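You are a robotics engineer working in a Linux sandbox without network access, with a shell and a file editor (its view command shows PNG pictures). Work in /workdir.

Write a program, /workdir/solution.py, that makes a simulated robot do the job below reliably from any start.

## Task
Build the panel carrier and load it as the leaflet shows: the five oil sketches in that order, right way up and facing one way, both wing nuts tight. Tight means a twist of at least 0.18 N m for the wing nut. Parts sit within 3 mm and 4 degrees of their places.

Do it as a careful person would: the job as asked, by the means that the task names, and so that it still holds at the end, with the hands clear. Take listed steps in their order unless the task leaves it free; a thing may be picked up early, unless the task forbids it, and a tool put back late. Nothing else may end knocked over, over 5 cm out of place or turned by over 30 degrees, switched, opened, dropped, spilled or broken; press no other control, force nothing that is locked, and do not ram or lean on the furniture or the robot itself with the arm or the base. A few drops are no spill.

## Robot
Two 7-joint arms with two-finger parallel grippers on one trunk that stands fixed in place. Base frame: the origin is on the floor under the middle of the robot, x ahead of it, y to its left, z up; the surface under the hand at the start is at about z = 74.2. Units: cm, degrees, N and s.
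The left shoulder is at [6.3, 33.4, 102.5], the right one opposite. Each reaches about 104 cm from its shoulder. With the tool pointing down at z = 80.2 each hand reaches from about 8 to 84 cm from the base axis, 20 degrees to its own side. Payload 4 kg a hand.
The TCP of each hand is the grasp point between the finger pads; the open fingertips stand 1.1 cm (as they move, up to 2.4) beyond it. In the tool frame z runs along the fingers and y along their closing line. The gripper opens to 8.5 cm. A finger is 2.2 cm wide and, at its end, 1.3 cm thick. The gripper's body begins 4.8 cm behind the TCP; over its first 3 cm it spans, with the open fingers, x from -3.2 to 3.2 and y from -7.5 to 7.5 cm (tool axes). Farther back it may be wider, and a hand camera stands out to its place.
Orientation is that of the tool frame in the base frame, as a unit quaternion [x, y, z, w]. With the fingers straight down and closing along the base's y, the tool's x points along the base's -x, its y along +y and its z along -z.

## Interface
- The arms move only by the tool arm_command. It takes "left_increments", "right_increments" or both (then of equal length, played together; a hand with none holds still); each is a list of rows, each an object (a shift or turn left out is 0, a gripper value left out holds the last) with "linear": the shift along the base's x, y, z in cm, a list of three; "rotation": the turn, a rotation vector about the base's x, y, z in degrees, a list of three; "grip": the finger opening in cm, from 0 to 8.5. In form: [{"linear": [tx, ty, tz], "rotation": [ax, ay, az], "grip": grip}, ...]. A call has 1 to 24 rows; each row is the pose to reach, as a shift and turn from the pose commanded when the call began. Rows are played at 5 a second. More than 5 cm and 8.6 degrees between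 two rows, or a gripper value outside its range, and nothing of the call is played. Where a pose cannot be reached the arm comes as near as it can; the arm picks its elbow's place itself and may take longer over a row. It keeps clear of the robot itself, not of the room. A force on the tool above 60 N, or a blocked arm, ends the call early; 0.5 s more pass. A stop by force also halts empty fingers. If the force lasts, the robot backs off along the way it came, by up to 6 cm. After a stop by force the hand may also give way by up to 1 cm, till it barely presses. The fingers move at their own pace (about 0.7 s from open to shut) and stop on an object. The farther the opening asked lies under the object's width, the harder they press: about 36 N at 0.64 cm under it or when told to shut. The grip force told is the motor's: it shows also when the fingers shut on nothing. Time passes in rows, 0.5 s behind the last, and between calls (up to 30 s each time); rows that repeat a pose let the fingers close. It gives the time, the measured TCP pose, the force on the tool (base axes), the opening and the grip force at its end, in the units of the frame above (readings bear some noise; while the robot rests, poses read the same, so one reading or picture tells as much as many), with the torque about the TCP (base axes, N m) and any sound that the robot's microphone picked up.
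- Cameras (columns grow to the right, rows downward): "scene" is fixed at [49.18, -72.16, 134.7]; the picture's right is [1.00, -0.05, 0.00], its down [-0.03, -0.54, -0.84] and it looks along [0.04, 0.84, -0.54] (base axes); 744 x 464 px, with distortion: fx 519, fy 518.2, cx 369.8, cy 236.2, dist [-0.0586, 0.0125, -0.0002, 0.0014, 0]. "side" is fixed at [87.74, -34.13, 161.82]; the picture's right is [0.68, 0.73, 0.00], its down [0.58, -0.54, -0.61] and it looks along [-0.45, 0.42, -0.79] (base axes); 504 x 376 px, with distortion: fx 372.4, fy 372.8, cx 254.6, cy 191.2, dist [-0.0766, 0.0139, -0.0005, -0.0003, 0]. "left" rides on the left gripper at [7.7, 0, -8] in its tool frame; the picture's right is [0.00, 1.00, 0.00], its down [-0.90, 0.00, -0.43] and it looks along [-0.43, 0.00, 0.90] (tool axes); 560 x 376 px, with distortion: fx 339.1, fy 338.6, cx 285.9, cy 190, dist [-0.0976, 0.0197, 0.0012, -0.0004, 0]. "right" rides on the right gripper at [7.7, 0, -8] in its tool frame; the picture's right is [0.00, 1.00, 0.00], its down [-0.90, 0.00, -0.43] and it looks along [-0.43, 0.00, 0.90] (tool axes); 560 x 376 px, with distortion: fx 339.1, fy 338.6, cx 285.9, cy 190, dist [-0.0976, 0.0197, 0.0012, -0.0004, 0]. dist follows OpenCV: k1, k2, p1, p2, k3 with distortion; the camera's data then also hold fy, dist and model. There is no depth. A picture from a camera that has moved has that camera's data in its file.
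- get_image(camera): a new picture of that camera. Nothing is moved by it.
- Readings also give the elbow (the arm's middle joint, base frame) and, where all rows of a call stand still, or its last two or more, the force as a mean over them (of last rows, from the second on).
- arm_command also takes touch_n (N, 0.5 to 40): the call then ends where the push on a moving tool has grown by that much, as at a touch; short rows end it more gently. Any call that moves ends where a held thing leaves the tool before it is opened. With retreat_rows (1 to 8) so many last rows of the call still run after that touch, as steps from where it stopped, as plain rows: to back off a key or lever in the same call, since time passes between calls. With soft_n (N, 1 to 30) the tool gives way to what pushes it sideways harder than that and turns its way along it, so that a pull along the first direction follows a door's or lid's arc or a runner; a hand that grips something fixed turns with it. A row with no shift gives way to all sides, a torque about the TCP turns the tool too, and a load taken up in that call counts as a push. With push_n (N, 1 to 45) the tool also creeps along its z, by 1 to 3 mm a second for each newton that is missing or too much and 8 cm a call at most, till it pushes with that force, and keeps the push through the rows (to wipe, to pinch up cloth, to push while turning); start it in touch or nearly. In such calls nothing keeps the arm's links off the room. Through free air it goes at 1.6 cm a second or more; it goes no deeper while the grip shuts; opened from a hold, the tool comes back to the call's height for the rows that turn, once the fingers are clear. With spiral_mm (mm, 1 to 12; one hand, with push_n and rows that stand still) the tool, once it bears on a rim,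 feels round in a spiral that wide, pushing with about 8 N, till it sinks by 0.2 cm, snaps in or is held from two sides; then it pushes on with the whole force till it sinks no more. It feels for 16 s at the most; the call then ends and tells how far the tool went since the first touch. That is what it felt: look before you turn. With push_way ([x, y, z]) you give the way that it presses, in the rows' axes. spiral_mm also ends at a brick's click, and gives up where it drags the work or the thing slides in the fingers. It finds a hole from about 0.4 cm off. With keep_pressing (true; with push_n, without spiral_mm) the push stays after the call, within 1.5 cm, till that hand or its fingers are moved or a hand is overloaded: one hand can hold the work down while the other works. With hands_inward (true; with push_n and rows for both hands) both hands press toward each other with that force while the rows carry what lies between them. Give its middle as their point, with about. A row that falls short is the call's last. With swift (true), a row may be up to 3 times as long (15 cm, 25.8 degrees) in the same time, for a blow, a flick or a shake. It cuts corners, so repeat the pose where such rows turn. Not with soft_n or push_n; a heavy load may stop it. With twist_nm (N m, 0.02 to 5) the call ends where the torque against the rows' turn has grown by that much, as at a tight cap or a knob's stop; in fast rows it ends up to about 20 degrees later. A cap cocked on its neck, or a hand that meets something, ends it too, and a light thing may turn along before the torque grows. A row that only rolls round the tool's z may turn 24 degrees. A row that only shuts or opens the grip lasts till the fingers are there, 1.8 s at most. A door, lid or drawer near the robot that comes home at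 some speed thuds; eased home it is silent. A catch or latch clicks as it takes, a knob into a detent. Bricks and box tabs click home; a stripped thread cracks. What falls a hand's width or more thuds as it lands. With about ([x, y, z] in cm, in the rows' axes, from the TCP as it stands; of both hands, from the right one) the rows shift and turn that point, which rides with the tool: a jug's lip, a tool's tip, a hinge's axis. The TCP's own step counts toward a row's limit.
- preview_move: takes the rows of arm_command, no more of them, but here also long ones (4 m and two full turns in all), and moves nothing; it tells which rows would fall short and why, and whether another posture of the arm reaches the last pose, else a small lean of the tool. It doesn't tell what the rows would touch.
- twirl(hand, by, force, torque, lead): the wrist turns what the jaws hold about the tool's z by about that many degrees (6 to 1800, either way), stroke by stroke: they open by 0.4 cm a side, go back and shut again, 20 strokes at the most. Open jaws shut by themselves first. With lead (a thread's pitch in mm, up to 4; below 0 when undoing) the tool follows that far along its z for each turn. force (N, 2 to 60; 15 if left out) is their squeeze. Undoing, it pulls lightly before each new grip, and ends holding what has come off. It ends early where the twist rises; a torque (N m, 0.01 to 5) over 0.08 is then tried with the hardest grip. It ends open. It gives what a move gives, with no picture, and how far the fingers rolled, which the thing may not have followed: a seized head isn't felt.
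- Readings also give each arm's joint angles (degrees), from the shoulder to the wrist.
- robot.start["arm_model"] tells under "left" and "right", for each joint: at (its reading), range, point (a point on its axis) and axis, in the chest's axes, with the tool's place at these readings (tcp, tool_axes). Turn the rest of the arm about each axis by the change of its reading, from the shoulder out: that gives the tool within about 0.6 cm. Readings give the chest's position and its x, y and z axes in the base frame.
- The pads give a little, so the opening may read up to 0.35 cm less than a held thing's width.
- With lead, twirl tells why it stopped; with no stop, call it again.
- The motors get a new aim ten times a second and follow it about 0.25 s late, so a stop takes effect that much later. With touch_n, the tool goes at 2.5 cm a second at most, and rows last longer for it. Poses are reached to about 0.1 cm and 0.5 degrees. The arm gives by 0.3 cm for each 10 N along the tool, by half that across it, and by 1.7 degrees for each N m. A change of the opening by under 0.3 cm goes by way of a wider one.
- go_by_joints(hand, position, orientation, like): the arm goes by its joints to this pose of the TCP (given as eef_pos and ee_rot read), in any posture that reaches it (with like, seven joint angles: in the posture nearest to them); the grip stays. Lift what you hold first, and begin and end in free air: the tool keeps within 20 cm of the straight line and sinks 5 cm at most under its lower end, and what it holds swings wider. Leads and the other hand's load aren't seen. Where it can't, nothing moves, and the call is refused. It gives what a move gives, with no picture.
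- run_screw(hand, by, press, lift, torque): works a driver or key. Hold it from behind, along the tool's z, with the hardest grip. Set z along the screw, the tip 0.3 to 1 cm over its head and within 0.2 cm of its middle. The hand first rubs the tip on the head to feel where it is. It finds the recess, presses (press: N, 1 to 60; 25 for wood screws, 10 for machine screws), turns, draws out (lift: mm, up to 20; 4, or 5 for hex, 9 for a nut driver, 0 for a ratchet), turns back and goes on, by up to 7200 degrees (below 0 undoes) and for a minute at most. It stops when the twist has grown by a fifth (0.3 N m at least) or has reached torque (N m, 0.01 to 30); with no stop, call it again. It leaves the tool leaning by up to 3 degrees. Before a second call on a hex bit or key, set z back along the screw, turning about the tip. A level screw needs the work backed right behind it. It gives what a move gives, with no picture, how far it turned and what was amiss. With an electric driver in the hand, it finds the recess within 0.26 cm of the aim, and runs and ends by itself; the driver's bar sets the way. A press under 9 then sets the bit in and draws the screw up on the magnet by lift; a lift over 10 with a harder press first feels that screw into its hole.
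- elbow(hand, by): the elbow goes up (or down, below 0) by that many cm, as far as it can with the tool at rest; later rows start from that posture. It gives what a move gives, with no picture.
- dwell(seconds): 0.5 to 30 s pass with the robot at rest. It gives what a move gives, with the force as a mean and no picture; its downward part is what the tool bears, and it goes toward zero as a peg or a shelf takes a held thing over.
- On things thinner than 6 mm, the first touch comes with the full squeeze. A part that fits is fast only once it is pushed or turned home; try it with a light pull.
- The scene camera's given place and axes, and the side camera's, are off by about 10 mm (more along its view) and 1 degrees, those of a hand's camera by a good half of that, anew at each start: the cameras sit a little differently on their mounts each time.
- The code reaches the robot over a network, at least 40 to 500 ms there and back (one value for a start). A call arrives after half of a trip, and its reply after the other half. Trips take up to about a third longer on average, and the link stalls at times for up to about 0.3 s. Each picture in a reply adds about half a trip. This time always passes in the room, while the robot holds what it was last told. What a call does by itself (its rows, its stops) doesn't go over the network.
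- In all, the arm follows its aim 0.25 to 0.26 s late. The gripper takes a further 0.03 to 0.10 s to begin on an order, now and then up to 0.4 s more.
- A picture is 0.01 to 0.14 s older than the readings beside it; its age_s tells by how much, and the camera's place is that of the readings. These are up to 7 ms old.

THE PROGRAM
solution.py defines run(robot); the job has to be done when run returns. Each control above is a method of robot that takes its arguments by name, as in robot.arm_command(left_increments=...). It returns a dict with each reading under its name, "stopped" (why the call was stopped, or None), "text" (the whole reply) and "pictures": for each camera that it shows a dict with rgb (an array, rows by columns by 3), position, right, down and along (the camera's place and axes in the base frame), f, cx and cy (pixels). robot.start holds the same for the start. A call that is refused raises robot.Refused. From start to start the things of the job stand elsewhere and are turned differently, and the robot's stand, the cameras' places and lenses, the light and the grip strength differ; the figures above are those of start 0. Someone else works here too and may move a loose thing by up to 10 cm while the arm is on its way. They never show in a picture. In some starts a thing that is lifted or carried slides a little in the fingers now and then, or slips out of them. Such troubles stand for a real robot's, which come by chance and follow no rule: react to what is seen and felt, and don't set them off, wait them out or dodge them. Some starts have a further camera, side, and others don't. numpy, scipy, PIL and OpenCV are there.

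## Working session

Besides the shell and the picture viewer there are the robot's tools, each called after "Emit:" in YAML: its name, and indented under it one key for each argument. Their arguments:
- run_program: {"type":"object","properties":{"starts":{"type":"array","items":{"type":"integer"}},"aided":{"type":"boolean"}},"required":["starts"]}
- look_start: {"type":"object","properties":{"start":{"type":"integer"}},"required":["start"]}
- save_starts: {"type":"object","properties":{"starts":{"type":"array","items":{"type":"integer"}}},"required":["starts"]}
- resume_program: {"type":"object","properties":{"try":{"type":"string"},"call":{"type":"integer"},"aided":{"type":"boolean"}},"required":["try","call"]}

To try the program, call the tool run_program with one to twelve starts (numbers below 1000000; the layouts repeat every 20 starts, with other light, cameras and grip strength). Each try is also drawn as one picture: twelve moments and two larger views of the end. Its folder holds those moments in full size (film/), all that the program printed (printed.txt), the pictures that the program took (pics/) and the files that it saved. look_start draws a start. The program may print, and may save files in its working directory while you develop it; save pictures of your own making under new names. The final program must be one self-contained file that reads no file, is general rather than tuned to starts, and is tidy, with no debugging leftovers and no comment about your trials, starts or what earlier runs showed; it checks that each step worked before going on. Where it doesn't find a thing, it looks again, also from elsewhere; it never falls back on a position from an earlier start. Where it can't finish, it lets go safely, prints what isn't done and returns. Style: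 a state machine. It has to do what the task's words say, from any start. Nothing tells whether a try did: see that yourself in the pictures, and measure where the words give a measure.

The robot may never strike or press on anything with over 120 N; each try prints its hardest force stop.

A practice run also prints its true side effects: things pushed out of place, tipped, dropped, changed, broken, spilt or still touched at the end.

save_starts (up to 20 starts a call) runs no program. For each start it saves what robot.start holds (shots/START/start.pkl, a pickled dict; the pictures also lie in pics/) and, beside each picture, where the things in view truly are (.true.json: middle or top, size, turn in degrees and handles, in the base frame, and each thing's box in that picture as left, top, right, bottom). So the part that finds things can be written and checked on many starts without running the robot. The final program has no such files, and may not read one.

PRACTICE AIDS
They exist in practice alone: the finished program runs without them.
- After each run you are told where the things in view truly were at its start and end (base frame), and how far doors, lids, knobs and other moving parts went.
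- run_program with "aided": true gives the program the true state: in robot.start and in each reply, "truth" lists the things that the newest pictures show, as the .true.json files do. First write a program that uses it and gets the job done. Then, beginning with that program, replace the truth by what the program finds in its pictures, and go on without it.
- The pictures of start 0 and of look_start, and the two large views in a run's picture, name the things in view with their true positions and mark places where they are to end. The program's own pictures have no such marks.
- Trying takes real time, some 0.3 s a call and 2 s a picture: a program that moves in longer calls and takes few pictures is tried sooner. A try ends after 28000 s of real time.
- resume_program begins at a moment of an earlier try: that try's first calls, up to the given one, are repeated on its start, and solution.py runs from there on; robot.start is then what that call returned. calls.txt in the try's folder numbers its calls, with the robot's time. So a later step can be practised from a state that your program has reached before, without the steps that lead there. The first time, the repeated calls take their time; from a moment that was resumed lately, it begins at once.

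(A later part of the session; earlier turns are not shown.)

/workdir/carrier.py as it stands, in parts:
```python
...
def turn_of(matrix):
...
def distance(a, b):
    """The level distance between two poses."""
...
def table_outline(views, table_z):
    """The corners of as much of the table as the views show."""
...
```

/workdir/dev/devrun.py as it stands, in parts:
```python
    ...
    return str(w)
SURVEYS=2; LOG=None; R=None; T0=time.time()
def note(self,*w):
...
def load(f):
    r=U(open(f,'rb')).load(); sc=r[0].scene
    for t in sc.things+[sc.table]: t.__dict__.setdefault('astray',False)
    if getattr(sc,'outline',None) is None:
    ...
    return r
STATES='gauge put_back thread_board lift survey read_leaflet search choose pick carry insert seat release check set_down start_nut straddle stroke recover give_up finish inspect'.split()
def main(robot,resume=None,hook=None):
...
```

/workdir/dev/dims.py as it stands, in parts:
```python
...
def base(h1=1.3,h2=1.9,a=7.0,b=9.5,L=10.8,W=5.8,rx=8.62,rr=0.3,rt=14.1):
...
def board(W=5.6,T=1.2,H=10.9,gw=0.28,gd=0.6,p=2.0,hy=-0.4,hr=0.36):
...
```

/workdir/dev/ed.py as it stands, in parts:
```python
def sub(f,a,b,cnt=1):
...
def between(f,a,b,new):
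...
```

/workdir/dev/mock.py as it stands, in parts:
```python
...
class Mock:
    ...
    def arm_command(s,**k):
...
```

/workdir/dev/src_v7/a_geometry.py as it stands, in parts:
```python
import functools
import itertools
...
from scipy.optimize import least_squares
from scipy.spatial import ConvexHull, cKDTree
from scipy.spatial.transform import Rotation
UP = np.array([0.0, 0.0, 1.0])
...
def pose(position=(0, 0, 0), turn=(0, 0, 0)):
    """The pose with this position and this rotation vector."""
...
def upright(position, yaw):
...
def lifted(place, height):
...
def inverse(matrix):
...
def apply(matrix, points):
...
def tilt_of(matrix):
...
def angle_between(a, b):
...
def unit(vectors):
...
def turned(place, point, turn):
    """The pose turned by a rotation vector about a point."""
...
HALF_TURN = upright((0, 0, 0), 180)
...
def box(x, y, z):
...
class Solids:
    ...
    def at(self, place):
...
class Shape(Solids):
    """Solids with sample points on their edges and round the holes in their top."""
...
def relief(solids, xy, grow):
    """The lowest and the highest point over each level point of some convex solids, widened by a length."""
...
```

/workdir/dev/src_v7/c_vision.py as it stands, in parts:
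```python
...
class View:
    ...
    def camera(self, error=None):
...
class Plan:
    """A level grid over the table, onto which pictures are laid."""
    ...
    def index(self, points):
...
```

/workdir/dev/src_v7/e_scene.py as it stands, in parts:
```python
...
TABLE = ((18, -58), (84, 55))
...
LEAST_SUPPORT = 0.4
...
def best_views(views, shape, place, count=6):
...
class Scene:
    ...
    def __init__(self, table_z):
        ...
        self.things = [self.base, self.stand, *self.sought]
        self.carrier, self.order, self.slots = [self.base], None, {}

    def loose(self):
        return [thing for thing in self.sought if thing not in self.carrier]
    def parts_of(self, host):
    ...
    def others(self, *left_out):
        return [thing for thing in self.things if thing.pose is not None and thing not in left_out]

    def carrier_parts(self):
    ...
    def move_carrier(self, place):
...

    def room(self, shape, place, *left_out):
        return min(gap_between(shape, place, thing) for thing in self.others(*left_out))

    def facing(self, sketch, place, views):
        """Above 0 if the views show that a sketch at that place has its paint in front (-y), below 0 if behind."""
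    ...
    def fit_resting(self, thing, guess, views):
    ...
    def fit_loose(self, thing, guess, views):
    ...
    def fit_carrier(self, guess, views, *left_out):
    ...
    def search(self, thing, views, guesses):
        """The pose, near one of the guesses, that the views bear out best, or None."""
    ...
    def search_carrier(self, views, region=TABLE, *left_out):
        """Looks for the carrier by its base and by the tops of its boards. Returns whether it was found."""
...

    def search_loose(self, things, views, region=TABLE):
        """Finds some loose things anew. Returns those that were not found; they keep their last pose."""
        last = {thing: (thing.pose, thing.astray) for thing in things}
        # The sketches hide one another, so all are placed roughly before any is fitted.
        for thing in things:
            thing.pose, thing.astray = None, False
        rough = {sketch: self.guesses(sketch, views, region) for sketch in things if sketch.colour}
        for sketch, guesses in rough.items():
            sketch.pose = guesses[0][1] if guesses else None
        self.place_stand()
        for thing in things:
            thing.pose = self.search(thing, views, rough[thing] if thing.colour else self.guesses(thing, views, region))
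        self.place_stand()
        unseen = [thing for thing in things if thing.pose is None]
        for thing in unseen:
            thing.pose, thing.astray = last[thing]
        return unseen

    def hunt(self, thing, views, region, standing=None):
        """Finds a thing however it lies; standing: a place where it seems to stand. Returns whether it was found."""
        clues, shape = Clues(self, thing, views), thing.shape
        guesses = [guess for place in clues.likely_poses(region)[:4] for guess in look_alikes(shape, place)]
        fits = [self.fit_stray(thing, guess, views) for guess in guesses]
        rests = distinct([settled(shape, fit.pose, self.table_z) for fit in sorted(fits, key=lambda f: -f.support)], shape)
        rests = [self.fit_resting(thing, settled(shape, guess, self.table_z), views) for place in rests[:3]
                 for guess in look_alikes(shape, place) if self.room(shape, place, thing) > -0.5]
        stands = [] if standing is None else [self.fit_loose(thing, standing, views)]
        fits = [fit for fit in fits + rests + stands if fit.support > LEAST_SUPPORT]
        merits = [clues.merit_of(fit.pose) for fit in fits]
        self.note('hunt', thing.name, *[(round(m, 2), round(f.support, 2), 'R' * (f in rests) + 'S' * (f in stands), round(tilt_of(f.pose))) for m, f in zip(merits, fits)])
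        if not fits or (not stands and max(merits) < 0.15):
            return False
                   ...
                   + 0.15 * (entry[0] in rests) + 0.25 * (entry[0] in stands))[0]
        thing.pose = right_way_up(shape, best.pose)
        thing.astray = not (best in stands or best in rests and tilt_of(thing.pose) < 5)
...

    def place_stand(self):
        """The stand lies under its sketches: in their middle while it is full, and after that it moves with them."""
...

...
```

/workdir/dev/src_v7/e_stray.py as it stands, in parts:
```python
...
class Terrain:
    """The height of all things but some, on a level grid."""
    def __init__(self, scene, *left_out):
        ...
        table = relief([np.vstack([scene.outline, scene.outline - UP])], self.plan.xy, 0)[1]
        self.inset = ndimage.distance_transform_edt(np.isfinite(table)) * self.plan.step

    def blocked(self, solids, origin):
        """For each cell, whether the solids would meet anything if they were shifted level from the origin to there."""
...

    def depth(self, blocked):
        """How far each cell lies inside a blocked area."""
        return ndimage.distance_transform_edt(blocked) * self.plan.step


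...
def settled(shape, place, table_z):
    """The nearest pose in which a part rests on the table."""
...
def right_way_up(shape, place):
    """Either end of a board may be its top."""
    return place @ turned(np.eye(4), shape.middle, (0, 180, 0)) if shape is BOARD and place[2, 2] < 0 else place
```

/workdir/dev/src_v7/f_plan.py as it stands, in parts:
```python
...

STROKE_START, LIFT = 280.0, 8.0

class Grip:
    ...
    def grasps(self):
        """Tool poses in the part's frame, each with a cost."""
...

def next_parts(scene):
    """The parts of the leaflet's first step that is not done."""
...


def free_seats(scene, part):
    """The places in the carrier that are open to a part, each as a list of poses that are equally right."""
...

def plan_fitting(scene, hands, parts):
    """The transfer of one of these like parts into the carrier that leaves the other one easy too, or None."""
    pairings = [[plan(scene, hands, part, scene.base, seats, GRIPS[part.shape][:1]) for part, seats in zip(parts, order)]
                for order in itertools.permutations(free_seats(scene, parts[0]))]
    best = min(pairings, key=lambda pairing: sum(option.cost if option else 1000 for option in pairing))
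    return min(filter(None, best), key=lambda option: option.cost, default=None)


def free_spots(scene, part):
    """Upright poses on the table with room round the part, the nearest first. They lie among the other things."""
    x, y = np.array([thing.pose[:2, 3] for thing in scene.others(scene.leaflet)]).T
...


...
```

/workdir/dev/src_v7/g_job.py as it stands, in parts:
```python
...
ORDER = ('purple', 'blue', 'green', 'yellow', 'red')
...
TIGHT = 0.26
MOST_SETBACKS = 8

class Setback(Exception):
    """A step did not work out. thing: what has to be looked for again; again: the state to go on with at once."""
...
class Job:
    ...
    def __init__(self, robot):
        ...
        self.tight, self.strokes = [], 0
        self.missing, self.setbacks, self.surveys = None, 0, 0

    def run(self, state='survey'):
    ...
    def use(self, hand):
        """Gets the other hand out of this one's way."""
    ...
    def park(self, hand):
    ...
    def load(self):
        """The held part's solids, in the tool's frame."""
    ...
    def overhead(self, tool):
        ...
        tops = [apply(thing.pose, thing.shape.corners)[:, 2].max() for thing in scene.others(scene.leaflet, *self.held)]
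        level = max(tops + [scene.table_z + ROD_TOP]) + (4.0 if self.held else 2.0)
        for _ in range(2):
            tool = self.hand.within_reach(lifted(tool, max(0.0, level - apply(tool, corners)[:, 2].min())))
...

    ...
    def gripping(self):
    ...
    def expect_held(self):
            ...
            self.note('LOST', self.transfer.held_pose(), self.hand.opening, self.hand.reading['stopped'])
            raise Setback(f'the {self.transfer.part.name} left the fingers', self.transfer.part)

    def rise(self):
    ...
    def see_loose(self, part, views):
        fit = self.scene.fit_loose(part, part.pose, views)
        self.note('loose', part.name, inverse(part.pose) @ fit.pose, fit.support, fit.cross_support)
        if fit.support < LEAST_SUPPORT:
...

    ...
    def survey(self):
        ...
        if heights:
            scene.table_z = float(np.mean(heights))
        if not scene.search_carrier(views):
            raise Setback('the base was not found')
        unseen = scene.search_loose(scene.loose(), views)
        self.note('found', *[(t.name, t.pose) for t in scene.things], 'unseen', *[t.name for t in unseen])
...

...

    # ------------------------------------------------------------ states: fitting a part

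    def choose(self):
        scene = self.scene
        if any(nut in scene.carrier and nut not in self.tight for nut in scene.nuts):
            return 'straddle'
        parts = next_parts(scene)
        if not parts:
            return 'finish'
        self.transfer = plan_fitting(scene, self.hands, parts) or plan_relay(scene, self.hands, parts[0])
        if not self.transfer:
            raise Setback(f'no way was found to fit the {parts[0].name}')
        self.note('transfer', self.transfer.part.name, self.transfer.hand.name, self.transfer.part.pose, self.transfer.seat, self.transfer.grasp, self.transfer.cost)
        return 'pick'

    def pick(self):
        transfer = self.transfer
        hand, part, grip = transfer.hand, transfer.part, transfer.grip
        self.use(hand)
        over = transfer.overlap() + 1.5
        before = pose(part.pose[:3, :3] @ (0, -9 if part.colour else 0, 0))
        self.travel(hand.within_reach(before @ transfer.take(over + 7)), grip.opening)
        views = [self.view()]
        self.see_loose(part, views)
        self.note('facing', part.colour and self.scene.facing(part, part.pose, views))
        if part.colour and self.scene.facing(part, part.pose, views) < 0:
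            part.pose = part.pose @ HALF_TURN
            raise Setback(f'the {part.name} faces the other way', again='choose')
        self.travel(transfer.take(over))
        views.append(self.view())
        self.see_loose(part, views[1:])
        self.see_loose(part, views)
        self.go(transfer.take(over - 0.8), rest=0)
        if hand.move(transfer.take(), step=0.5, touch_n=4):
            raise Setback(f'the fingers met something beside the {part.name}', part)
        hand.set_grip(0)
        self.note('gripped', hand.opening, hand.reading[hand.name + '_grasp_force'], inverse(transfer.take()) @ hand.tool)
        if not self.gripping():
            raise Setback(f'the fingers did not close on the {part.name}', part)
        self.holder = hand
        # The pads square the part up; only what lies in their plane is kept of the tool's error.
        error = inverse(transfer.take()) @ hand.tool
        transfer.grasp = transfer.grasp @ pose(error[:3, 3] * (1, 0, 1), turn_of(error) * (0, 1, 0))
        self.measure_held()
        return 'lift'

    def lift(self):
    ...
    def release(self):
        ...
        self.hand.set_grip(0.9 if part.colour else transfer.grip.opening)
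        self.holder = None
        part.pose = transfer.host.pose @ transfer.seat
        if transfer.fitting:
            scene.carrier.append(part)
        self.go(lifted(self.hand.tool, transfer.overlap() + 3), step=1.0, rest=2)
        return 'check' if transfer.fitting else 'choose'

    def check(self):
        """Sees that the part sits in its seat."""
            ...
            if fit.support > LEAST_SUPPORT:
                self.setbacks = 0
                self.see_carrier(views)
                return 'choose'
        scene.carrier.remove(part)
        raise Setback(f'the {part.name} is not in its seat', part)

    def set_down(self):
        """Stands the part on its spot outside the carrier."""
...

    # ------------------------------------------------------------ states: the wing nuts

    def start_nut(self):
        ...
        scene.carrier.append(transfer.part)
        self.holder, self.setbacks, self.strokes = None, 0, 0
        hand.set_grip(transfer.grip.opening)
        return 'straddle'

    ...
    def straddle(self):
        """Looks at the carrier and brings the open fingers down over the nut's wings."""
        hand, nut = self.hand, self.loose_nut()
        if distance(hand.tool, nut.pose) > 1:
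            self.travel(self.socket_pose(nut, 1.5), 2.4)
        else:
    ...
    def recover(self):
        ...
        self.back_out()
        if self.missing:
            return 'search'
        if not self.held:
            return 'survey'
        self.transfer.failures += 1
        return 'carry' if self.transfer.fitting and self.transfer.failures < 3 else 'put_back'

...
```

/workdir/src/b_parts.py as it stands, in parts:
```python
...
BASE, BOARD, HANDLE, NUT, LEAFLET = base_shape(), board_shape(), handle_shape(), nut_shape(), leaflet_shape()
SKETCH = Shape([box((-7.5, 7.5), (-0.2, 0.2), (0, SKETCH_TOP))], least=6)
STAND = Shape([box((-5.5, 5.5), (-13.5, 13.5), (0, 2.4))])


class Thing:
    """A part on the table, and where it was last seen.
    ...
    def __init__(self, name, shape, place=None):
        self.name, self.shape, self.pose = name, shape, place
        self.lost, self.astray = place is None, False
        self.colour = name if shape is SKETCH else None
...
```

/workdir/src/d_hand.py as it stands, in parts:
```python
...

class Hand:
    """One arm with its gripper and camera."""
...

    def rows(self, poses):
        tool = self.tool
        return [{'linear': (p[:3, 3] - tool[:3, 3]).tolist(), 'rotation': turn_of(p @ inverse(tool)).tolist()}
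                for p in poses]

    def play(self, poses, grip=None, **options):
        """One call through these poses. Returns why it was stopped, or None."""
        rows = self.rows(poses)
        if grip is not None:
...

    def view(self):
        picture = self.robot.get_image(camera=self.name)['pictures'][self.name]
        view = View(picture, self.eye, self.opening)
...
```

```bash
cd /workdir/dev; python - <<'E'
from ed import *
sub('b_parts.py','self.lost, self.astray = place is None, False','self.lost = self.astray = False')
sub('e_scene.py','''        return [thing for thing in self.things if thing.pose is not None and thing not in left_out]
''','''        return [thing for thing in self.things if thing.pose is not None and not thing.lost and thing not in left_out]
''')
between('e_scene.py','    def search_loose','    def hunt','''    def search_loose(self, things, views, region=TABLE):
        """Finds some standing things anew. Returns those that were not found; they stay as they were known."""
        last = {thing: (thing.pose, thing.lost, thing.astray) for thing in things}
        # The sketches hide one another, so all are placed roughly before any is fitted.
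        for thing in things:
            thing.pose, thing.lost, thing.astray = None, False, False
        rough = {sketch: self.guesses(sketch, views, region) for sketch in things if sketch.colour}
        for sketch, guesses in rough.items():
            sketch.pose = guesses[0][1] if guesses else None
        self.place_stand()
        for thing in things:
            thing.pose = self.search(thing, views, rough[thing] if thing.colour else self.guesses(thing, views, region))
        self.place_stand()
        unseen = [thing for thing in things if thing.pose is None]
        for thing in unseen:
            thing.pose, thing.lost, thing.astray = last[thing]
        return unseen

    def review(self, views, centre):
        """Looks whether the carrier and the parts near a point are still in their places; marks those that are not."""
        fit = self.fit_carrier(self.base.pose, views)
        if fit.support > LEAST_SUPPORT + 0.1:
            self.move_carrier(fit.pose)
        for thing in self.others(*self.carrier, self.stand, self.leaflet):
            if not thing.colour and np.linalg.norm(thing.middle - centre) < 20:
                fit = self.fit_resting(thing, thing.pose, views)
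                self.note('review', thing.name, fit.support)
                thing.lost = fit.support < LEAST_SUPPORT
                thing.pose = thing.pose if thing.lost else fit.pose

''')
between('e_scene.py','    def hunt(self','        clues, shape','''    def hunt(self, thing, views, region, standing=None):
        """Finds a thing however it lies; standing: a place where it seems to stand. Returns whether it was found."""
''')
between('e_scene.py','        thing.pose = right_way_up(shape, best.pose)','    def place_stand','''        thing.astray = not (best in stands or best in rests and tilt_of(right_way_up(shape, best.pose)) < 5)
        if thing.colour and thing.astray:
            thing.pose = self.orient_sketch(thing, best.pose, views)
        else:
            thing.pose = standing if best in stands else right_way_up(shape, best.pose)
        return True

    def orient_sketch(self, sketch, place, views):
        """Of the four poses with one outline: that with the paint where it shows, and least turned since the fall."""
        places = [turned(place, apply(place, SKETCH.middle), 180 * way) for way in (np.zeros(3), *place[:3, :3].T)]
        places = [place for place in places if sketch.pose is None or place[:3, 0] @ sketch.pose[:3, 0] >= 0]
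        return max(places, key=lambda place: self.facing(sketch, place, views))

''')
sub('e_scene.py','''        stands = [] if standing is None else [self.fit_loose(thing, standing, views)]
''','''        stands = [] if standing is None else [self.fit_loose(thing, standing, best_views(views, shape, standing))]
''')
sub('e_scene.py','''        fits = [fit for fit in fits + rests + stands if fit.support > LEAST_SUPPORT]
''','''        fits = [fit for fit in fits + rests if fit.support > LEAST_SUPPORT] + stands
''')

between('f_plan.py','STROKE_START','def next_parts','''STROKE_START, LIFT, BACK_OFF = 280.0, 8.0, 6.0
FLIP = turned(np.eye(4), BOARD.middle, (0, 180, 0))


class Grip:
    """One way to hold a kind of part.

    width: between the pads; opening: to come down with; grasps: tool poses in the part's frame, each with a cost;
    looks: level shifts of the tool, in its own axes, that show the seat well.
    """

    def __init__(self, width, opening, grasps, looks=((-4, 0), (0, 0))):
        self.width, self.opening, self.looks = width, opening, looks
        self.grasps = [(tips @ pose(-fingertip(width) * UP), cost) for tips, cost in grasps]
        self.hand_shape = Shape(hand_solids(opening), spacing=0.7)


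def from_above(tips, middle, pitches=(0,), yaws=(0, 180)):
    """Poses of the fingertips over a part's centre of mass.

    tips: their least height over its foot; middle: the height at which the pads bear; pitches, yaws: turns of the
    hand about its closing line and about the vertical, the best pitch first.
    """
    for pitch, yaw in itertools.product(pitches, yaws):
        tool = pointing_down(middle * UP, yaw, pitch)
        yield tool @ pose((middle - tips - 1.1 * abs(tool[2, 0])) / -tool[2, 2] * UP), abs(pitch - pitches[0]) / 5


def from_aside(point, yaw, pitches, beyond, aside=0.0, mirrors=(np.eye(4),)):
    """Poses of the fingertips a length beyond and beside a point of a part, and beyond its mirror images."""
    for pitch, mirror, half, roll in itertools.product(pitches, mirrors, *[(np.eye(4), HALF_TURN)] * 2):
        yield mirror @ half @ pointing_down(point, yaw, pitch) @ pose((aside, 0, beyond)) @ roll, 6.0


# The first grip of each kind is the one for fitting; the others only serve to fetch a part from an awkward place.
GRIPS = {
    BOARD: [Grip(2.4, 4.2, from_above(7.4, 9.1, (0, 15, -10)), looks=((-7, 0), (0, 0))),
            Grip(2.4, 4.2, from_above(7.4, 9.1, (30, -25))),
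            Grip(2.4, 4.2, from_aside((-3.7, 0, 9.0), 0, (30, 45, 60), 1.5, mirrors=(np.eye(4), FLIP)))],
    SKETCH: [Grip(0.4, 2.2, from_above(6.6, 8.3, (5, 15, 25, -12)), looks=((-5, 4), (-2, 0)))],
    HANDLE: [Grip(0.9, 3.0, from_above(1.9, GRIP_Z, (-15, -25, 0)), looks=((-2, 4), (0, 0))),
             Grip(0.9, 3.0, from_above(2.4, GRIP_Z, (20, 35, -35))),
             Grip(0.9, 2.4, from_aside((4.5, 0, 2.5), 90, (60, -60, 88, -88), 0.45))],
    NUT: [Grip(0.4, 2.2, from_above(1.15, 1.7)),
          Grip(0.4, 2.2, from_above(1.1, 1.7, (15, -15, 30, -30))),
          Grip(3.72, 5.2, from_above(0.3, 1.58, (0, 15, -15, 30, -30, 45, -45), yaws=(90, 270))),
          Grip(0.4, 4.2, from_above(1.1, 1.7, (15, -15, 30, -30), yaws=(35, 145, 215, 325))),
          Grip(3.72, 5.2, from_aside((0, 0, 1.58), 90, (70, 88, 94), 0.22, 0.7))],
}


def strain(hand, tool):
    """How ill a pose suits an arm; infinite where the arm cannot take it."""
    stretch, twist = hand.stretch(tool), abs(hand.twist(tool) - 180)
    if not LEAST_REACH < stretch < FULL_REACH or twist > 162 or apply(tool, -WRIST_BACK * UP)[0] < 15:
        return math.inf
    bend, roll = hand.wrist_angles(tool)
    if bend > 112 or roll > 165:
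        return math.inf
    return max(0, stretch - 62) ** 2 / 25 + max(0, 38 - stretch) ** 2 / 25 + (twist / 130) ** 4


def cramp(scene, hand_shape, tools, *left_out):
    """How little room a hand has at some poses; infinite where it has none."""
    room = math.inf
    for tool in tools:
        room = min(room, scene.room(hand_shape, tool, *left_out))
        if room < 0.2:
            return math.inf
    return 30 * max(0.0, 1.0 - room)


def corridor(tool, slanting):
    """Poses on the way to a tool pose: straight down to it, or down and then along its axis."""
    if not slanting:
        return [lifted(tool, height) for height in (0, 3, 6, 10)]
    return [lifted(tool @ pose(-back * UP), height) for back, height in ((0, 0), (3, 0), (BACK_OFF, 0), (BACK_OFF, 6))]


class Transfer:
    """Taking a part with a hand and a grasp (a pose in the part's frame) to a seat in a host's frame."""

    def __init__(self, part, hand, grip, grasp, host, seat):
        self.part, self.hand, self.grip, self.grasp, self.host, self.seat = part, hand, grip, grasp, host, seat
        self.cost, self.failures, self.full_overlap = 0.0, 0, self.overlap()

    @property
    def fitting(self):
        return self.host.shape is BASE

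    @property
    def slanting(self):
        """Whether the hand comes along its own axis, and not straight down."""
        return self.part.astray or not self.fitting

    @property
    def entry(self):
        """How far over its seat the part first meets what guides it."""
        if not self.fitting:
            return STAND.high[2] - SLOT_Z if self.part.colour else 0.0
        return (HOUSING_Z + BOARD_TOP if self.part.colour else ROD_TOP) - self.seat[2, 3]

    def take(self, back=0.0):
        """The tool's pose for taking the part, a length back on its way there."""
        tool = self.part.pose @ self.grasp
        return tool @ pose(-back * UP) if self.slanting else lifted(tool, back)

    def put(self, height=0.0):
        """The tool's pose with the part in its seat, raised by a height."""
        return lifted(self.host.pose @ self.seat @ self.grasp, height)

    def held_pose(self):
        return self.hand.tool @ inverse(self.grasp)

    def misfit(self):
        """The held part's pose in the frame of its seat."""
        return inverse(self.host.pose @ self.seat) @ self.held_pose()

    def pads(self):
        """The point between the pads, in the part's frame."""
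        return apply(self.grasp, (0, 0, 1.0))

    def slid(self, drop, angle):
        """The grasp after the part has slid down by a length and turned between the pads, about its y axis."""
        return pose(self.pads() + drop * UP, (0, -angle, 0)) @ pose(-self.pads()) @ self.grasp

    def leading_end(self):
        """The end of the part (1 or -1 along its x) that lies under the camera."""
        return np.sign(apply(self.grasp, CAMERA_MOUNT[:3, 3])[0])

    def overlap(self):
        """How far the fingers reach down over the part's top."""
        tips = apply(self.grasp, [(x, 0, fingertip(self.grip.width)) for x in (-1.1, 1.1)])
        return self.part.shape.high[2] - tips[:, 2].min()

    def take_cost(self, scene):
        hand, tool, shape = self.hand, self.take(), self.grip.hand_shape
        cost = max(strain(hand, lifted(tool, height)) for height in (0, LIFT))
        if self.slanting:
            cost = max(cost, strain(hand, self.take(BACK_OFF)))
        if cost == math.inf or apply(tool, shape.corners)[:, 2].min() < scene.table_z + 0.15:
            return math.inf
        cost += 15 * sum(np.abs(tool - failed).max() < 0.25 for failed in scene.failed_takes)
        return cost + cramp(scene, shape, corridor(tool, self.slanting), self.part)

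    def put_strain(self):
        cost = strain(self.hand, self.put(self.entry + 0.8))
        if not self.fitting:
            cost = max(cost, strain(self.hand, corridor(self.put(), True)[-1]))
        elif self.part.shape is NUT:
            cost += abs(self.hand.twist(self.put()) - STROKE_START) / 10
        return cost

    def put_cost(self, scene):
        cost = self.put_strain()
        if cost == math.inf:
            return cost
        tools = corridor(self.put(), not self.fitting)
        return cost + cramp(scene, self.grip.hand_shape, tools, self.part, *scene.parts_of(self.host))


def plan(scene, hands, part, seats):
    """The easiest transfer of a part to one of some seats in the carrier, or None."""
    options, grip = [], GRIPS[part.shape][0]
    for hand, (grasp, cost) in itertools.product(hands, grip.grasps):
        best = min((Transfer(part, hand, grip, grasp, scene.base, seat) for seat in seats), key=Transfer.put_strain)
        best.cost = cost + best.put_cost(scene)
        if best.cost < math.inf:
            best.cost += best.take_cost(scene)
        options.append(best)
    return cheapest(options)


def cheapest(options):
    return min((option for option in options if option and option.cost < math.inf), key=lambda option: option.cost,
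               default=None)


''')
between('f_plan.py','def plan_fitting','def free_spots','''def plan_fitting(scene, hands, parts):
    """The transfer of one of these like parts into the carrier that leaves the other one easy too, or None."""
    pairings = [[plan(scene, hands, part, seats) for part, seats in zip(parts, order)]
                for order in itertools.permutations(free_seats(scene, parts[0]))]
    return cheapest(min(pairings, key=lambda pairing: sum(option.cost if option else 1000 for option in pairing)))


# ---------------------------------------------------------------- getting a part out of an awkward place

''')
s=open('/workdir/src/f_plan.py').read()
s=s[:s.index('def free_spots')]+'''def footing(shape, grip, grasp):
    """How a part so held is set down on a spot: upright, or tipped so little that it rights itself. Else None."""
    start = FLIP if shape is BOARD and grasp[2, 3] < shape.middle[2] else np.eye(4)
    back = -(start @ grasp)[:3, 2]
    for tip in range(0, 1 if shape is BOARD else 31, 2):
        place = pose(turn=tip * unit(np.cross(back, UP))) @ start
        place = lifted(place, -apply(place, shape.corners)[:, 2].min())
        if angle_between(back, UP) - tip < 69 and apply(place @ grasp, grip.hand_shape.corners)[:, 2].min() > -0.1:
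            return place
    return None


def fetchings(scene, hands, part):
    """The easiest ways to take a part and to stand it up, as transfers whose seat is their footing."""
    options = []
    for grip in GRIPS[part.shape]:
        for hand, (grasp, cost) in itertools.product(hands, grip.grasps):
            option = Transfer(part, hand, grip, grasp, scene.table, footing(part.shape, grip, grasp))
            option.cost = math.inf if option.seat is None else cost + option.take_cost(scene)
            options.append(option)
    return sorted((option for option in options if option.cost < math.inf), key=lambda option: option.cost)[:6]


def free_spots(scene, part):
    """Upright poses on the table with room round the part, the nearest first."""
    terrain = Terrain(scene, part)
    roomy = (terrain.room > part.shape.radius + 2) & (terrain.inset > part.shape.radius + 3)
    points = terrain.plan.points(scene.table_z)[::4, ::4][roomy[::4, ::4]]
    for point in sorted(points, key=lambda point: np.linalg.norm(point - part.middle)):
        for yaw in range(0, 360, 30):
            yield upright(point, yaw)


def plan_relay(scene, hands, part):
    """A transfer of the part to a spot on the table from which it can be fitted, or None."""
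    ways = fetchings(scene, hands, part)
    for spot in itertools.islice(free_spots(scene, part), 1500 if ways else 0):
        relays = [Transfer(part, way.hand, way.grip, way.grasp, scene.table, spot @ way.seat) for way in ways]
        for relay, way in zip(relays, ways):
            relay.cost = way.cost + relay.put_cost(scene)
        relay = cheapest(relays)
        if relay and relay.cost < ways[0].cost + 12:
            with scene.supposing(part, spot, astray=False):
                onward = plan_fitting(scene, hands, [part])
            if onward and onward.cost < 15:
                return relay
    return None


SHUT_HAND = Shape(hand_solids(0.0), spacing=0.7)
HOIST_LEAN = 15.0


class Hoist:
    """Standing a flat board up between the backs of both hands' shut fingers, which turn with it.

    frame: level, in the board's middle, with x toward the left hand; turn: 90 or -90 about that x;
    share: how much of the turn the hands make before they point straight down.
    """

    def __init__(self, scene, hands, board, frame, turn, share):
        self.board, self.frame, self.turn, self.cost, self.grasps = board, frame, turn, 0.0, []
        for hand in hands:
            options = [self._grasp(hand.side, yaw, -turn * share) for yaw in (90, 270)]
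            costs = [sum(strain(hand, place @ grasp) for place in self.poses(5)) / 5
                     if apply(frame @ grasp, SHUT_HAND.corners)[:, 2].min() > scene.table_z + 0.1 else math.inf
                     for grasp in options]
            self.grasps.append(options[np.argmin(costs)])
            self.cost += min(costs)
        for hand, grasp in zip(hands, self.grasps):
            if self.cost < math.inf:
                first, *middle, last = [place @ grasp for place in self.poses(5)]
                ends = [pose(hand.side * frame[:3, 0]) @ tool for tool in (first, last)]
                self.cost += cramp(scene, SHUT_HAND, ends + middle, board)

    @staticmethod
    def _grasp(side, yaw, tilt):
        tool = pose(turn=(tilt, 0, 0)) @ pose(turn=(0, side * HOIST_LEAN, 0)) @ pointing_down((0, 0, 0), yaw)
        backs = apply(tool, [(0, y, fingertip(0)) for y in (-1.35, 1.35)])
        return pose((side * BOARD.high[0], 0, 0.3) - backs[np.argmin(side * backs[:, 0])]) @ tool

    def poses(self, count, clearance=0.0):
        """The frame's poses during the turn, with the board's lowest edge that far over the table."""
        depth, half = BOARD.high[1], BOARD_TOP / 2
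        return [lifted(self.frame, clearance + half * abs(math.sin(angle)) + depth * (math.cos(angle) - 1))
                @ pose(turn=(math.degrees(angle), 0, 0)) for angle in np.linspace(0, math.radians(self.turn), count)]


def plan_hoist(scene, hands, board):
    """The easiest hoist of a board that lies flat on the table, or None."""
    across = board.pose[:3, 0] * np.sign(board.pose[1, 0])
    if board.shape is not BOARD or board.middle[2] > scene.table_z + BOARD.high[1] + 0.15 or across[1] < 0.5:
        return None
    frame = upright(board.middle, math.degrees(math.atan2(across[1], across[0])))
    return cheapest(Hoist(scene, hands, board, frame, turn, share) for turn in (90, -90) for share in (0.5, 0.4))


class Drag:
    """Sliding a part over the table under a hand's fingertips. tools: where they touch it, and their way from there."""

    def __init__(self, part, hand, opening, tools, goal):
        self.part, self.hand, self.opening, self.tools, self.goal = part, hand, opening, tools, goal


def pressings(scene, hands, part, opening):
    """The ways to set a hand's fingertips on top of a part, as (hand, tool), the easiest first."""
    plan = Plan(part.middle[:2] - 3, part.middle[:2] + 3.1, 0.25)
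    tops = relief(part.shape.at(part.pose), plan.xy, 0)[1]
    best = np.unravel_index(np.argmax(tops - 2 * np.linalg.norm(plan.xy - part.middle[:2], axis=2)), tops.shape)
    shape, tips = Shape(hand_solids(opening), spacing=0.7), np.vstack(fingers(opening)[::3])
    options = []
    for hand, yaw, pitch in itertools.product(hands, range(0, 360, 30), (0, 20, -20, -35)):
        tool = pointing_down((0, 0, 0), yaw, pitch)
        corners = apply(tool, tips)
        tool[:3, 3] = (*plan.xy[best], tops[best]) - corners[corners[:, 2] < corners[:, 2].min() + 0.01].mean(0)
        slope = abs(tool[:3, 1] @ part.pose[:3, 1]) if opening else 0
        cost = max(strain(hand, lifted(tool, height)) for height in (0, LIFT)) + abs(pitch) / 5 + 20 * slope
        if cost < math.inf:
            options.append((cost + cramp(scene, shape, corridor(tool, False), part), hand, tool))
    return [(hand, tool) for cost, hand, tool in sorted(options, key=lambda option: option[0]) if cost < math.inf]


def plan_drag(scene, hands, part):
    """A drag of the part, by the freest way, to a place where it can be taken or stood up. Else None."""
    opening = 4.0 if part.shape in (BOARD, SKETCH) else 0.0
    terrain, start, flat = Terrain(scene, part), part.middle, settled(part.shape, part.pose, scene.table_z)
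    sink = apply(flat, part.shape.middle)[2] - start[2]
    ways = pressings(scene, hands, part, opening)
    for hand, tool in ways[:2] + [way for way in ways if way[0] is not ways[0][0]][:1]:
        toll = sum(terrain.depth(terrain.blocked(solids, start)) for solids in (
            part.shape.at(flat), part.shape.at(part.pose), [apply(tool, solid) for solid in hand_solids(opening)]))
        wrists = terrain.plan.points(start[2]) + (apply(tool, -WRIST_BACK * UP) - start - hand.shoulder)
        stretch = np.linalg.norm(wrists, axis=2)
        toll += np.maximum(5 - terrain.inset, 0) + np.maximum(np.maximum(stretch - EASY_REACH, NEAR_REACH - stretch), 0)
        roomy = (terrain.room > part.shape.radius + 2) & (terrain.inset > part.shape.radius + 2) & (toll == 0)
        for route in itertools.islice(terrain.routes(start, 1 + 20 * toll, roomy), 60):
            for turn in (0, 30, -30, 60, -60, 90, -90):
                goal, end = (turned(pose((*route[-1], 0)) @ place, (*(start[:2] + route[-1]), 0), turn * UP)
                             for place in (flat, lifted(tool, sink)))
                if strain(hand, end) > 6 or abs(hand.twist(tool) + turn - hand.twist(end)) > 90:
                    continue
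                if np.linalg.norm(route[-1]) + abs(turn) / 10 > 2 and is_handy(scene, hands, part, goal):
                    tools = [pose((*shift, 0)) @ tool for shift in route]
                    tools += [turned(tools[-1], apply(goal, part.shape.middle), angle * UP)
                              for angle in np.linspace(0, turn, 1 + abs(turn) // 5)]
                    return Drag(part, hand, opening, tools, goal)
    return None


def is_handy(scene, hands, part, place):
    """Whether a part at that place could be stood up or taken with ease."""
    with scene.supposing(part, place, astray=True):
        option = plan_hoist(scene, hands, part) or next(iter(fetchings(scene, hands, part)), None)
    return bool(option) and option.cost < 9
'''
open('/workdir/src/f_plan.py','w').write(s)
sub('a_geometry.py','import functools','import contextlib\nimport functools')
sub('a_geometry.py','from scipy.spatial import','from scipy.sparse import csgraph, coo_array\nfrom scipy.spatial import')
sub('e_scene.py','''    def room(self''','''    @contextlib.contextmanager
    def supposing(self, thing, place, astray):
        """Has a thing at another place for a while."""
        last, thing.pose, thing.astray = (thing.pose, thing.astray), place, astray
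        yield
        thing.pose, thing.astray = last

    def room(self''')
sub('e_scene.py','''[self.base], None, {}
''','''[self.base], None, {}
        self.failed_takes = []
''')
sub('e_stray.py','''        self.inset = ndimage.distance_transform_edt(np.isfinite(table)) * self.plan.step
''','''        self.inset, self.room = self.depth(np.isfinite(table)), self.depth(self.tops < scene.table_z)
''')
sub('e_stray.py','''        """How far each cell lies inside a blocked area."""
        return ndimage.distance_transform_edt(blocked) * self.plan.step
''','''        """How far each cell lies inside an area."""
        return ndimage.distance_transform_edt(area) * self.plan.step

    def routes(self, start, toll, goals):
        """The cheapest routes from a point to some of the goal cells, in the order of their cost, as level shifts."""
        cells = np.arange(toll.size).reshape(toll.shape)
        steps = [(cells[1:-1, 1:-1].ravel(), np.roll(cells, way, (0, 1))[1:-1, 1:-1].ravel(), math.hypot(*way))
                 for way in ((1, 0), (0, 1), (1, 1), (1, -1))]
        sources, targets, costs = np.hstack([(a, b, length * (toll.flat[a] + toll.flat[b])) for a, b, length in steps])
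        graph = coo_array((costs, (sources.astype(np.int32), targets.astype(np.int32))), shape=(toll.size,) * 2)
        first, points = cells[self.plan.index(start)], self.plan.xy.reshape(-1, 2)
        totals, before = csgraph.dijkstra(graph.tocsr(), directed=False, indices=first, return_predecessors=True)
        for goal in sorted(cells[::4, ::4][goals[::4, ::4]], key=totals.__getitem__):
            route = [goal]
            while route[-1] != first:
                route.append(before[route[-1]])
            yield points[route[::2] + [first]][::-1] - points[first]
''')
sub('e_stray.py','def depth(self, blocked)','def depth(self, area)')
sub('e_stray.py','''    return place @ turned(np.eye(4), shape.middle, (0, 180, 0)) if shape is BOARD and place[2, 2] < 0 else place''','''    return place @ FLIP if shape is BOARD and place[2, 2] < 0 else place''')
sub('f_plan.py','FLIP = turned(np.eye(4), BOARD.middle, (0, 180, 0))\n','')
sub('b_parts.py','STAND = Shape(','FLIP = turned(np.eye(4), BOARD.middle, (0, 180, 0))\nSTAND = Shape(')
E
sed -i 's/^FLIP = .*$//' ../src/b_parts.py; python - <<'E'
s=open('/workdir/src/b_parts.py').read()
s=s.replace("least=6)\n\nSTAND = Shape([box((-5.5, 5.5), (-13.5, 13.5), (0, 2.4))])\n","least=6)\nSTAND = Shape([box((-5.5, 5.5), (-13.5, 13.5), (0, 2.4))])\n# Either end of a board may be its top.\nFLIP = turned(np.eye(4), BOARD.middle, (0, 180, 0))\n")
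open('/workdir/src/b_parts.py','w').write(s)
E
grep -n -B3 -A3 "FLIP =" ../src/b_parts.py
```

```text
51-SKETCH = Shape([box((-7.5, 7.5), (-0.2, 0.2), (0, SKETCH_TOP))], least=6)
52-STAND = Shape([box((-5.5, 5.5), (-13.5, 13.5), (0, 2.4))])
53-# Either end of a board may be its top.
54:FLIP = turned(np.eye(4), BOARD.middle, (0, 180, 0))
55-
56-
57-class Thing:
```

```bash
cd /workdir/dev; python - <<'E'
from ed import *
sub('d_hand.py','''    def rows(self, poses):
        tool = self.tool
        return [{'linear': (p[:3, 3] - tool[:3, 3]).tolist(), 'rotation': turn_of(p @ inverse(tool)).tolist()}
                for p in poses]

''','')
sub('d_hand.py','rows = self.rows(poses)','rows = increments(self.tool, poses)')
sub('d_hand.py','class Hand:','''def increments(start, poses):
    return [{'linear': (p[:3, 3] - start[:3, 3]).tolist(), 'rotation': turn_of(p @ inverse(start)).tolist()} for p in poses]


class Hand:''')
sub('e_stray.py','yield points[route[::2] + [first]][::-1] - points[first]','yield points[route[::-1]] - points[first]')
sub('f_plan.py','(BACK_OFF, 6))]','(BACK_OFF, 7))]')
sub('e_scene.py','    def hunt(self','''    def find(self, thing, views, region):
        """Finds a lost part in a region, standing or not. Returns whether it was found."""
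        if thing.colour and not thing.astray:
            return thing not in self.search_loose([s for s in self.loose() if s.colour and not s.astray], views, region)
        guesses = [(1, self.stand.pose @ pose(self.slots[thing]))] if thing.colour else self.guesses(thing, views, region)
        return self.hunt(thing, views, region, self.search(thing, views, guesses))

    def hunt(self''')

G='g_job.py'
sub(G,'MOST_SETBACKS = 8','MOST_SETBACKS, MOST_RESCUES = 10, 10')
sub(G,'''        self.missing, self.setbacks, self.surveys = None, 0, 0
''','''        self.missing, self.manoeuvre = None, None
        self.setbacks = self.rescues = self.surveys = 0
''')
sub(G,'''            raise Setback(f'the {self.transfer.part.name} left the fingers', self.transfer.part)
''','''            part = self.transfer.part
            part.pose, part.astray = self.transfer.held_pose(), True
            raise Setback(f'the {part.name} left the fingers', part)
''')
sub(G,'''+ (4.0 if self.held else 2.0)
''','''+ 2.0 + sum(6.0 if part.astray else 2.0 for part in self.held)
''')
sub(G,'''    def view(self):
        """A picture by the hand in use''','''    def look_round(self, target):
        """Pictures of a place from four sides, each as slanting as the arm allows."""
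        hand, views = self.hand, []
        for twist in sorted((55, 135, 225, 305), reverse=bool(hand.wrist > 180)):
            pitches = [pitch for pitch in (8, 0, -8, -16)
                       if strain(hand, hand.viewpoint(target, hand.bearing(target) + twist, pitch, 36)) < 4]
            views.append(self.look_from(target, twist, max(pitches, default=-20), 36))
        return views

    def view(self):
        """A picture by the hand in use''')
sub(G,'''        fit = self.scene.fit_loose(part, part.pose, views)
''','''        fit = (self.scene.fit_resting if part.astray else self.scene.fit_loose)(part, part.pose, views)
''')
between(G,'        unseen = scene.search_loose(scene.loose(), views)','    # ------------------------------------------------------------ states: fitting','''        scene.search_loose([thing for thing in scene.loose() if not thing.astray], views)
        self.note('found', *[(t.name, t.pose) for t in scene.things])
        sketches = [thing for thing in scene.others() if thing.colour]
        for thing in scene.loose():
            if thing.pose is None and thing.colour and sketches:
                thing.pose, thing.lost = sketches[0].pose, True
            elif thing.pose is None or thing.lost:
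                if thing is scene.leaflet or not scene.find(thing, views, TABLE):
                    raise Setback(f'the {thing.name} was not found')
                thing.lost = True
        return 'choose'

    def search(self):
        """Looks round the place where the missing thing was last seen, also at what it may have knocked."""
        scene, thing = self.scene, self.missing
        centre = np.r_[thing.middle[:2], scene.table_z + 4]
        region = centre[:2] - 25, centre[:2] + 25
        if thing is scene.base:
            if not scene.search_carrier(self.look_round(centre), region, *self.held):
                raise Setback('the carrier was not found nearby', thing if self.held else None)
            return 'carry' if self.held else 'choose'
        self.use(min(self.hands, key=lambda hand: np.linalg.norm(hand.shoulder - centre)))
        views = self.look_round(centre)
        scene.review(views, centre)
        if not scene.find(thing, views, region):
            raise Setback(f'the {thing.name} was not found nearby', again='survey')
        thing.lost = thing.astray and np.linalg.norm(thing.middle[:2] - centre[:2]) > 9
        self.note('search', thing.name, thing.pose, thing.middle, 'astray' * thing.astray, 'far' * bool(thing.lost))
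        return 'choose'

''')
between(G,'    def choose(self):','        self.see_loose(part, views[1:])','''    def choose(self):
        scene = self.scene
        if any(nut in scene.carrier and nut not in self.tight for nut in scene.nuts):
            return 'straddle'
        self.missing = next((thing for thing in scene.loose() if thing.lost), None)
        if self.missing:
            return 'search'
        parts = next_parts(scene)
        if not parts:
            return 'finish'
        if parts[0].colour == ORDER[0]:
            self.choose_front()
        fallen = any(part.astray and not part.colour for part in parts)
        self.transfer = None if fallen else plan_fitting(scene, self.hands, parts)
        return 'pick' if self.transfer else 'rescue'

    def choose_front(self):
        """Either long side of the empty carrier can be its front; takes the one that is easier to load."""
        scene = self.scene
        fronts = [scene.base.pose, scene.base.pose @ HALF_TURN]
        costs = []
        for scene.base.pose in fronts:
            plans = [plan_fitting(scene, self.hands, [sketch]) for sketch in scene.sketches.values()]
            costs.append(sum(option.cost if option else 1000 for option in plans))
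        scene.base.pose = fronts[np.argmin(costs)]

    def pick(self):
        transfer = self.transfer
        hand, part, grip = transfer.hand, transfer.part, transfer.grip
        self.note('transfer', part.name, hand.name, part.pose, transfer.seat, transfer.grasp, transfer.cost)
        self.use(hand)
        over = BACK_OFF if transfer.slanting else transfer.overlap() + 1.5
        in_stand = part.colour and not part.astray
        before = pose(part.pose[:3, :3] @ (0, -9 if in_stand else 0, 0))
        self.travel(hand.within_reach(before @ lifted(transfer.take(over), 7)), grip.opening)
        views = [self.view()]
        self.see_loose(part, views)
        self.note('facing', part.colour and self.scene.facing(part, part.pose, views))
        if in_stand and self.scene.facing(part, part.pose, views) < 0:
            part.pose = part.pose @ HALF_TURN
            raise Setback(f'the {part.name} faces the other way', again='choose')
        self.travel(transfer.take(over))
        views.append(self.view())
''')
between(G,'        if hand.move(transfer.take(), step=0.5, touch_n=4):','        self.holder = hand','''        blocked = hand.move(transfer.take(), step=0.5, touch_n=4)
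        if not blocked:
            hand.set_grip(0)
        self.note('gripped', blocked, hand.opening, hand.reading[hand.name + '_grasp_force'], inverse(transfer.take()) @ hand.tool)
        if blocked or not self.gripping():
            self.scene.failed_takes.append(transfer.take())
            hand.set_grip(grip.opening)
            hand.move(transfer.take(over), step=1.0, touch_n=8)
            raise Setback(f'the fingers did not get hold of the {part.name}', part)
''')
sub(G,'''        self.measure_held()
        return 'lift'
''','''        if transfer.fitting:
            self.measure_held()
        return 'lift'
''')
between(G,'        part.pose = transfer.host.pose @ transfer.seat\n','    def check','''        part.pose, part.lost = right_way_up(part.shape, transfer.host.pose @ transfer.seat), not transfer.fitting
        if not transfer.fitting:
            self.go(self.hand.tool @ pose(-BACK_OFF * UP), step=1.0)
            return 'choose'
        scene.carrier.append(part)
        self.go(lifted(self.hand.tool, transfer.overlap() + 3), step=1.0, rest=2)
        return 'check'

''')
sub(G,'''                self.setbacks = 0
                self.see_carrier(views)
                return 'choose'
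        scene.carrier.remove(part)
''','''                self.setbacks = self.rescues = 0
                self.see_carrier(views)
                return 'choose'
        scene.carrier.remove(part)
        part.astray = True
''')
between(G,'    def set_down(self):','    # ------------------------------------------------------------ states: the wing','''    # ------------------------------------------------------------ states: parts that cannot be fitted from where they are

    def rescue(self):
        """Finds a way to get a fallen or ill-placed part to stand where it can be fitted from."""
        scene, hands = self.scene, self.hands
        part = max(next_parts(scene), key=lambda part: (part.astray, part.middle[2]))
        self.rescues += 1
        if self.rescues > MOST_RESCUES:
            return 'give_up'
        self.transfer = None if part.colour else plan_relay(scene, hands, part)
        if self.transfer:
            return 'pick'
        for state, planner in (('hoist', plan_hoist), ('drag', plan_drag)):
            self.manoeuvre = planner(scene, hands, part)
            if self.manoeuvre:
                return state
        raise Setback(f'no way was found to get at the {part.name}', part)

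    def set_down(self):
        """Stands the part on its spot outside the carrier."""
        transfer = self.transfer
        self.travel(transfer.put(transfer.entry + 5))
        self.lower(transfer.misfit()[2, 3] + 1.5, 0.25, 3)
        if transfer.part.colour and not transfer.part.astray:
            self.feel_round(6, 3)
        return 'release'

    def drag(self):
        """Slides the part over the table under the fingertips."""
        drag = self.manoeuvre
        hand, part, first = drag.hand, drag.part, drag.tools[0]
        self.note('drag', part.name, hand.name, first, drag.tools[-1], len(drag.tools))
        self.use(hand)
        self.travel(lifted(first, 3), drag.opening)
        if not hand.move(lifted(first, -0.8), step=0.3, touch_n=3):
            raise Setback(f'the fingers did not meet the {part.name}', part)
        tools = [first] * 4 + drag.tools
        for k in range(0, len(tools), ROWS_PER_CALL):
            level = hand.tool[2, 3] - first[2, 3]
            poses = [lifted(tool, level) for tool in tools[k:k + ROWS_PER_CALL]]
            stopped = hand.play(poses + poses[-1:], push_n=8, push_way=[0, 0, -1])
            self.note('dragged', stopped, hand.tool, hand.force)
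            if stopped not in (None, FELL_SHORT):
                break
        part.pose, part.lost, part.astray = drag.goal, True, True
        self.go(lifted(hand.tool, 3), step=1.0)
        return 'choose'

    def hoist(self):
        """Squeezes a flat board between both hands, turns it upright and stands it on the table."""
        hoist = self.manoeuvre
        board, across = hoist.board, hoist.frame[:3, 0]
        self.note('hoist', hoist.frame, hoist.turn, hoist.cost, *[hoist.frame @ grasp for grasp in hoist.grasps])
        self.use(self.hands[0])
        board.lost = True
        for self.hand, grasp in zip(self.hands, hoist.grasps):
            tool = pose(0.8 * self.hand.side * across) @ hoist.frame @ grasp
            self.travel(lifted(tool, 3), 0)
            self.go(tool, step=0.5, touch_n=4)
        turning = hoist.poses(19, 1.0)
        stopped = self.squeeze([hoist.frame] * 8)
        if not stopped and all(hand.force @ across * hand.side > 2 for hand in self.hands):
            stopped = self.squeeze([lifted(hoist.frame, 0.5)] + turning + turning[-1:])
            done = abs(turn_of(inverse(hoist.frame) @ self.hands[0].tool @ inverse(hoist.grasps[0]))[0])
            self.squeeze(turning[round(done / 5)::-1] + [hoist.frame] if stopped
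                         else [lifted(turning[-1], -depth) for depth in (0.3, 0.6, 0.9, 1.1, 1.1)])
        for self.hand in self.hands:
            self.hand.shift(1.2 * self.hand.side * across, step=0.4)
        self.park(self.hands[0])
        self.hand = self.hands[1]
        return 'choose'

    def squeeze(self, poses):
        """Takes the hoist's frame through some poses, with both hands pressing inward. Returns why it was stopped."""
        right = self.hands[0].tool
        tools = [hand.tool @ inverse(grasp) for hand, grasp in zip(self.hands, self.manoeuvre.grasps)]
        here = pose((tools[1] - tools[0])[:3, 3] / 2) @ tools[0]
        rows = increments(here, poses)
        reading = self.robot.arm_command(left_increments=rows, right_increments=rows, push_n=8, hands_inward=True,
                                         about=(here - right)[:3, 3].tolist())
        for hand in self.hands:
            hand.reading = reading
        self.note('squeeze', reading['stopped'], *[(hand.tool @ inverse(grasp), hand.force) for hand, grasp in zip(self.hands, self.manoeuvre.grasps)])
        return reading['stopped']

''')
sub(G,'''        self.holder, self.setbacks, self.strokes = None, 0, 0
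''','''        self.holder = None
        self.setbacks = self.rescues = self.strokes = 0
''')
sub(G,'''        hand, nut = self.hand, self.loose_nut()
        if distance(hand.tool, nut.pose) > 1:
''','''        hand, nut = self.transfer.hand, self.loose_nut()
        self.use(hand)
        if distance(hand.tool, nut.pose) > 1:
''')
sub(G,'''        if self.missing:
            return 'search'
        if not self.held:
            return 'survey'
        self.transfer.failures''','''        if self.missing:
            self.missing.lost = self.missing is not self.scene.base
            return 'search'
        if not self.held:
            return 'survey'
        self.transfer.failures''')
s=open('devrun.py').read()
s=s.replace("STATES='gauge","STATES='rescue drag hoist gauge").replace("t.__dict__.setdefault('astray',False)","t.__dict__.setdefault('astray',False); t.__dict__.setdefault('lost',False)\n    sc.__dict__.setdefault('failed_takes',[]); r[0].__dict__.setdefault('rescues',0)").replace('SURVEYS=2','SURVEYS=3')
open('devrun.py','w').write(s)
sub(G,'''            scene.table_z = float(np.mean(heights))
''','''            scene.table_z = float(np.mean(heights))
        scene.outline = table_outline(views, scene.table_z)
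''')
E
sh build.sh; cat > t7.py <<'E'
from plan1 import *
import carrier
for shape,n in ((BOARD,'board'),(NUT,'nut'),(HANDLE,'handle')):
    for k,g in enumerate(GRIPS[shape]):
        F=[footing(shape,g,gr) for gr,c in g.grasps]
        print(n,k,[(round(angle_between(-gr[:3,2],UP)), None if f is None else round(tilt_of(f))) for (gr,c),f in zip(g.grasps,F)][::2][:16])
E
python t7.py
```

```text
board 0 [(0, 0), (15, 0), (10, 0)]
board 1 [(30, 0), (25, 0)]
board 2 [(30, 0), (30, 0), (150, 180), (150, 180), (45, 0), (45, 0), (135, 180), (135, 180), (60, 0), (60, 0), (120, 180), (120, 180)]
nut 0 [(0, 0)]
nut 1 [(15, 0), (15, 0), (30, 0), (30, 0)]
nut 2 [(0, 0), (15, 0), (15, 0), (30, 0), (30, 0), (45, 4), (45, 0)]
nut 3 [(15, 0), (15, 0), (15, 0), (15, 0), (30, 0), (30, 0), (30, 0), (30, 0)]
nut 4 [(70, 28), (70, 28), (88, None), (88, None), (94, None), (94, None)]
handle 0 [(15, 0), (25, 0), (0, 0)]
handle 1 [(20, 0), (35, 0), (35, 0)]
handle 2 [(60, 12), (60, 12), (60, 0), (60, 0), (88, None), (88, None), (88, 20), (88, 20)]
```

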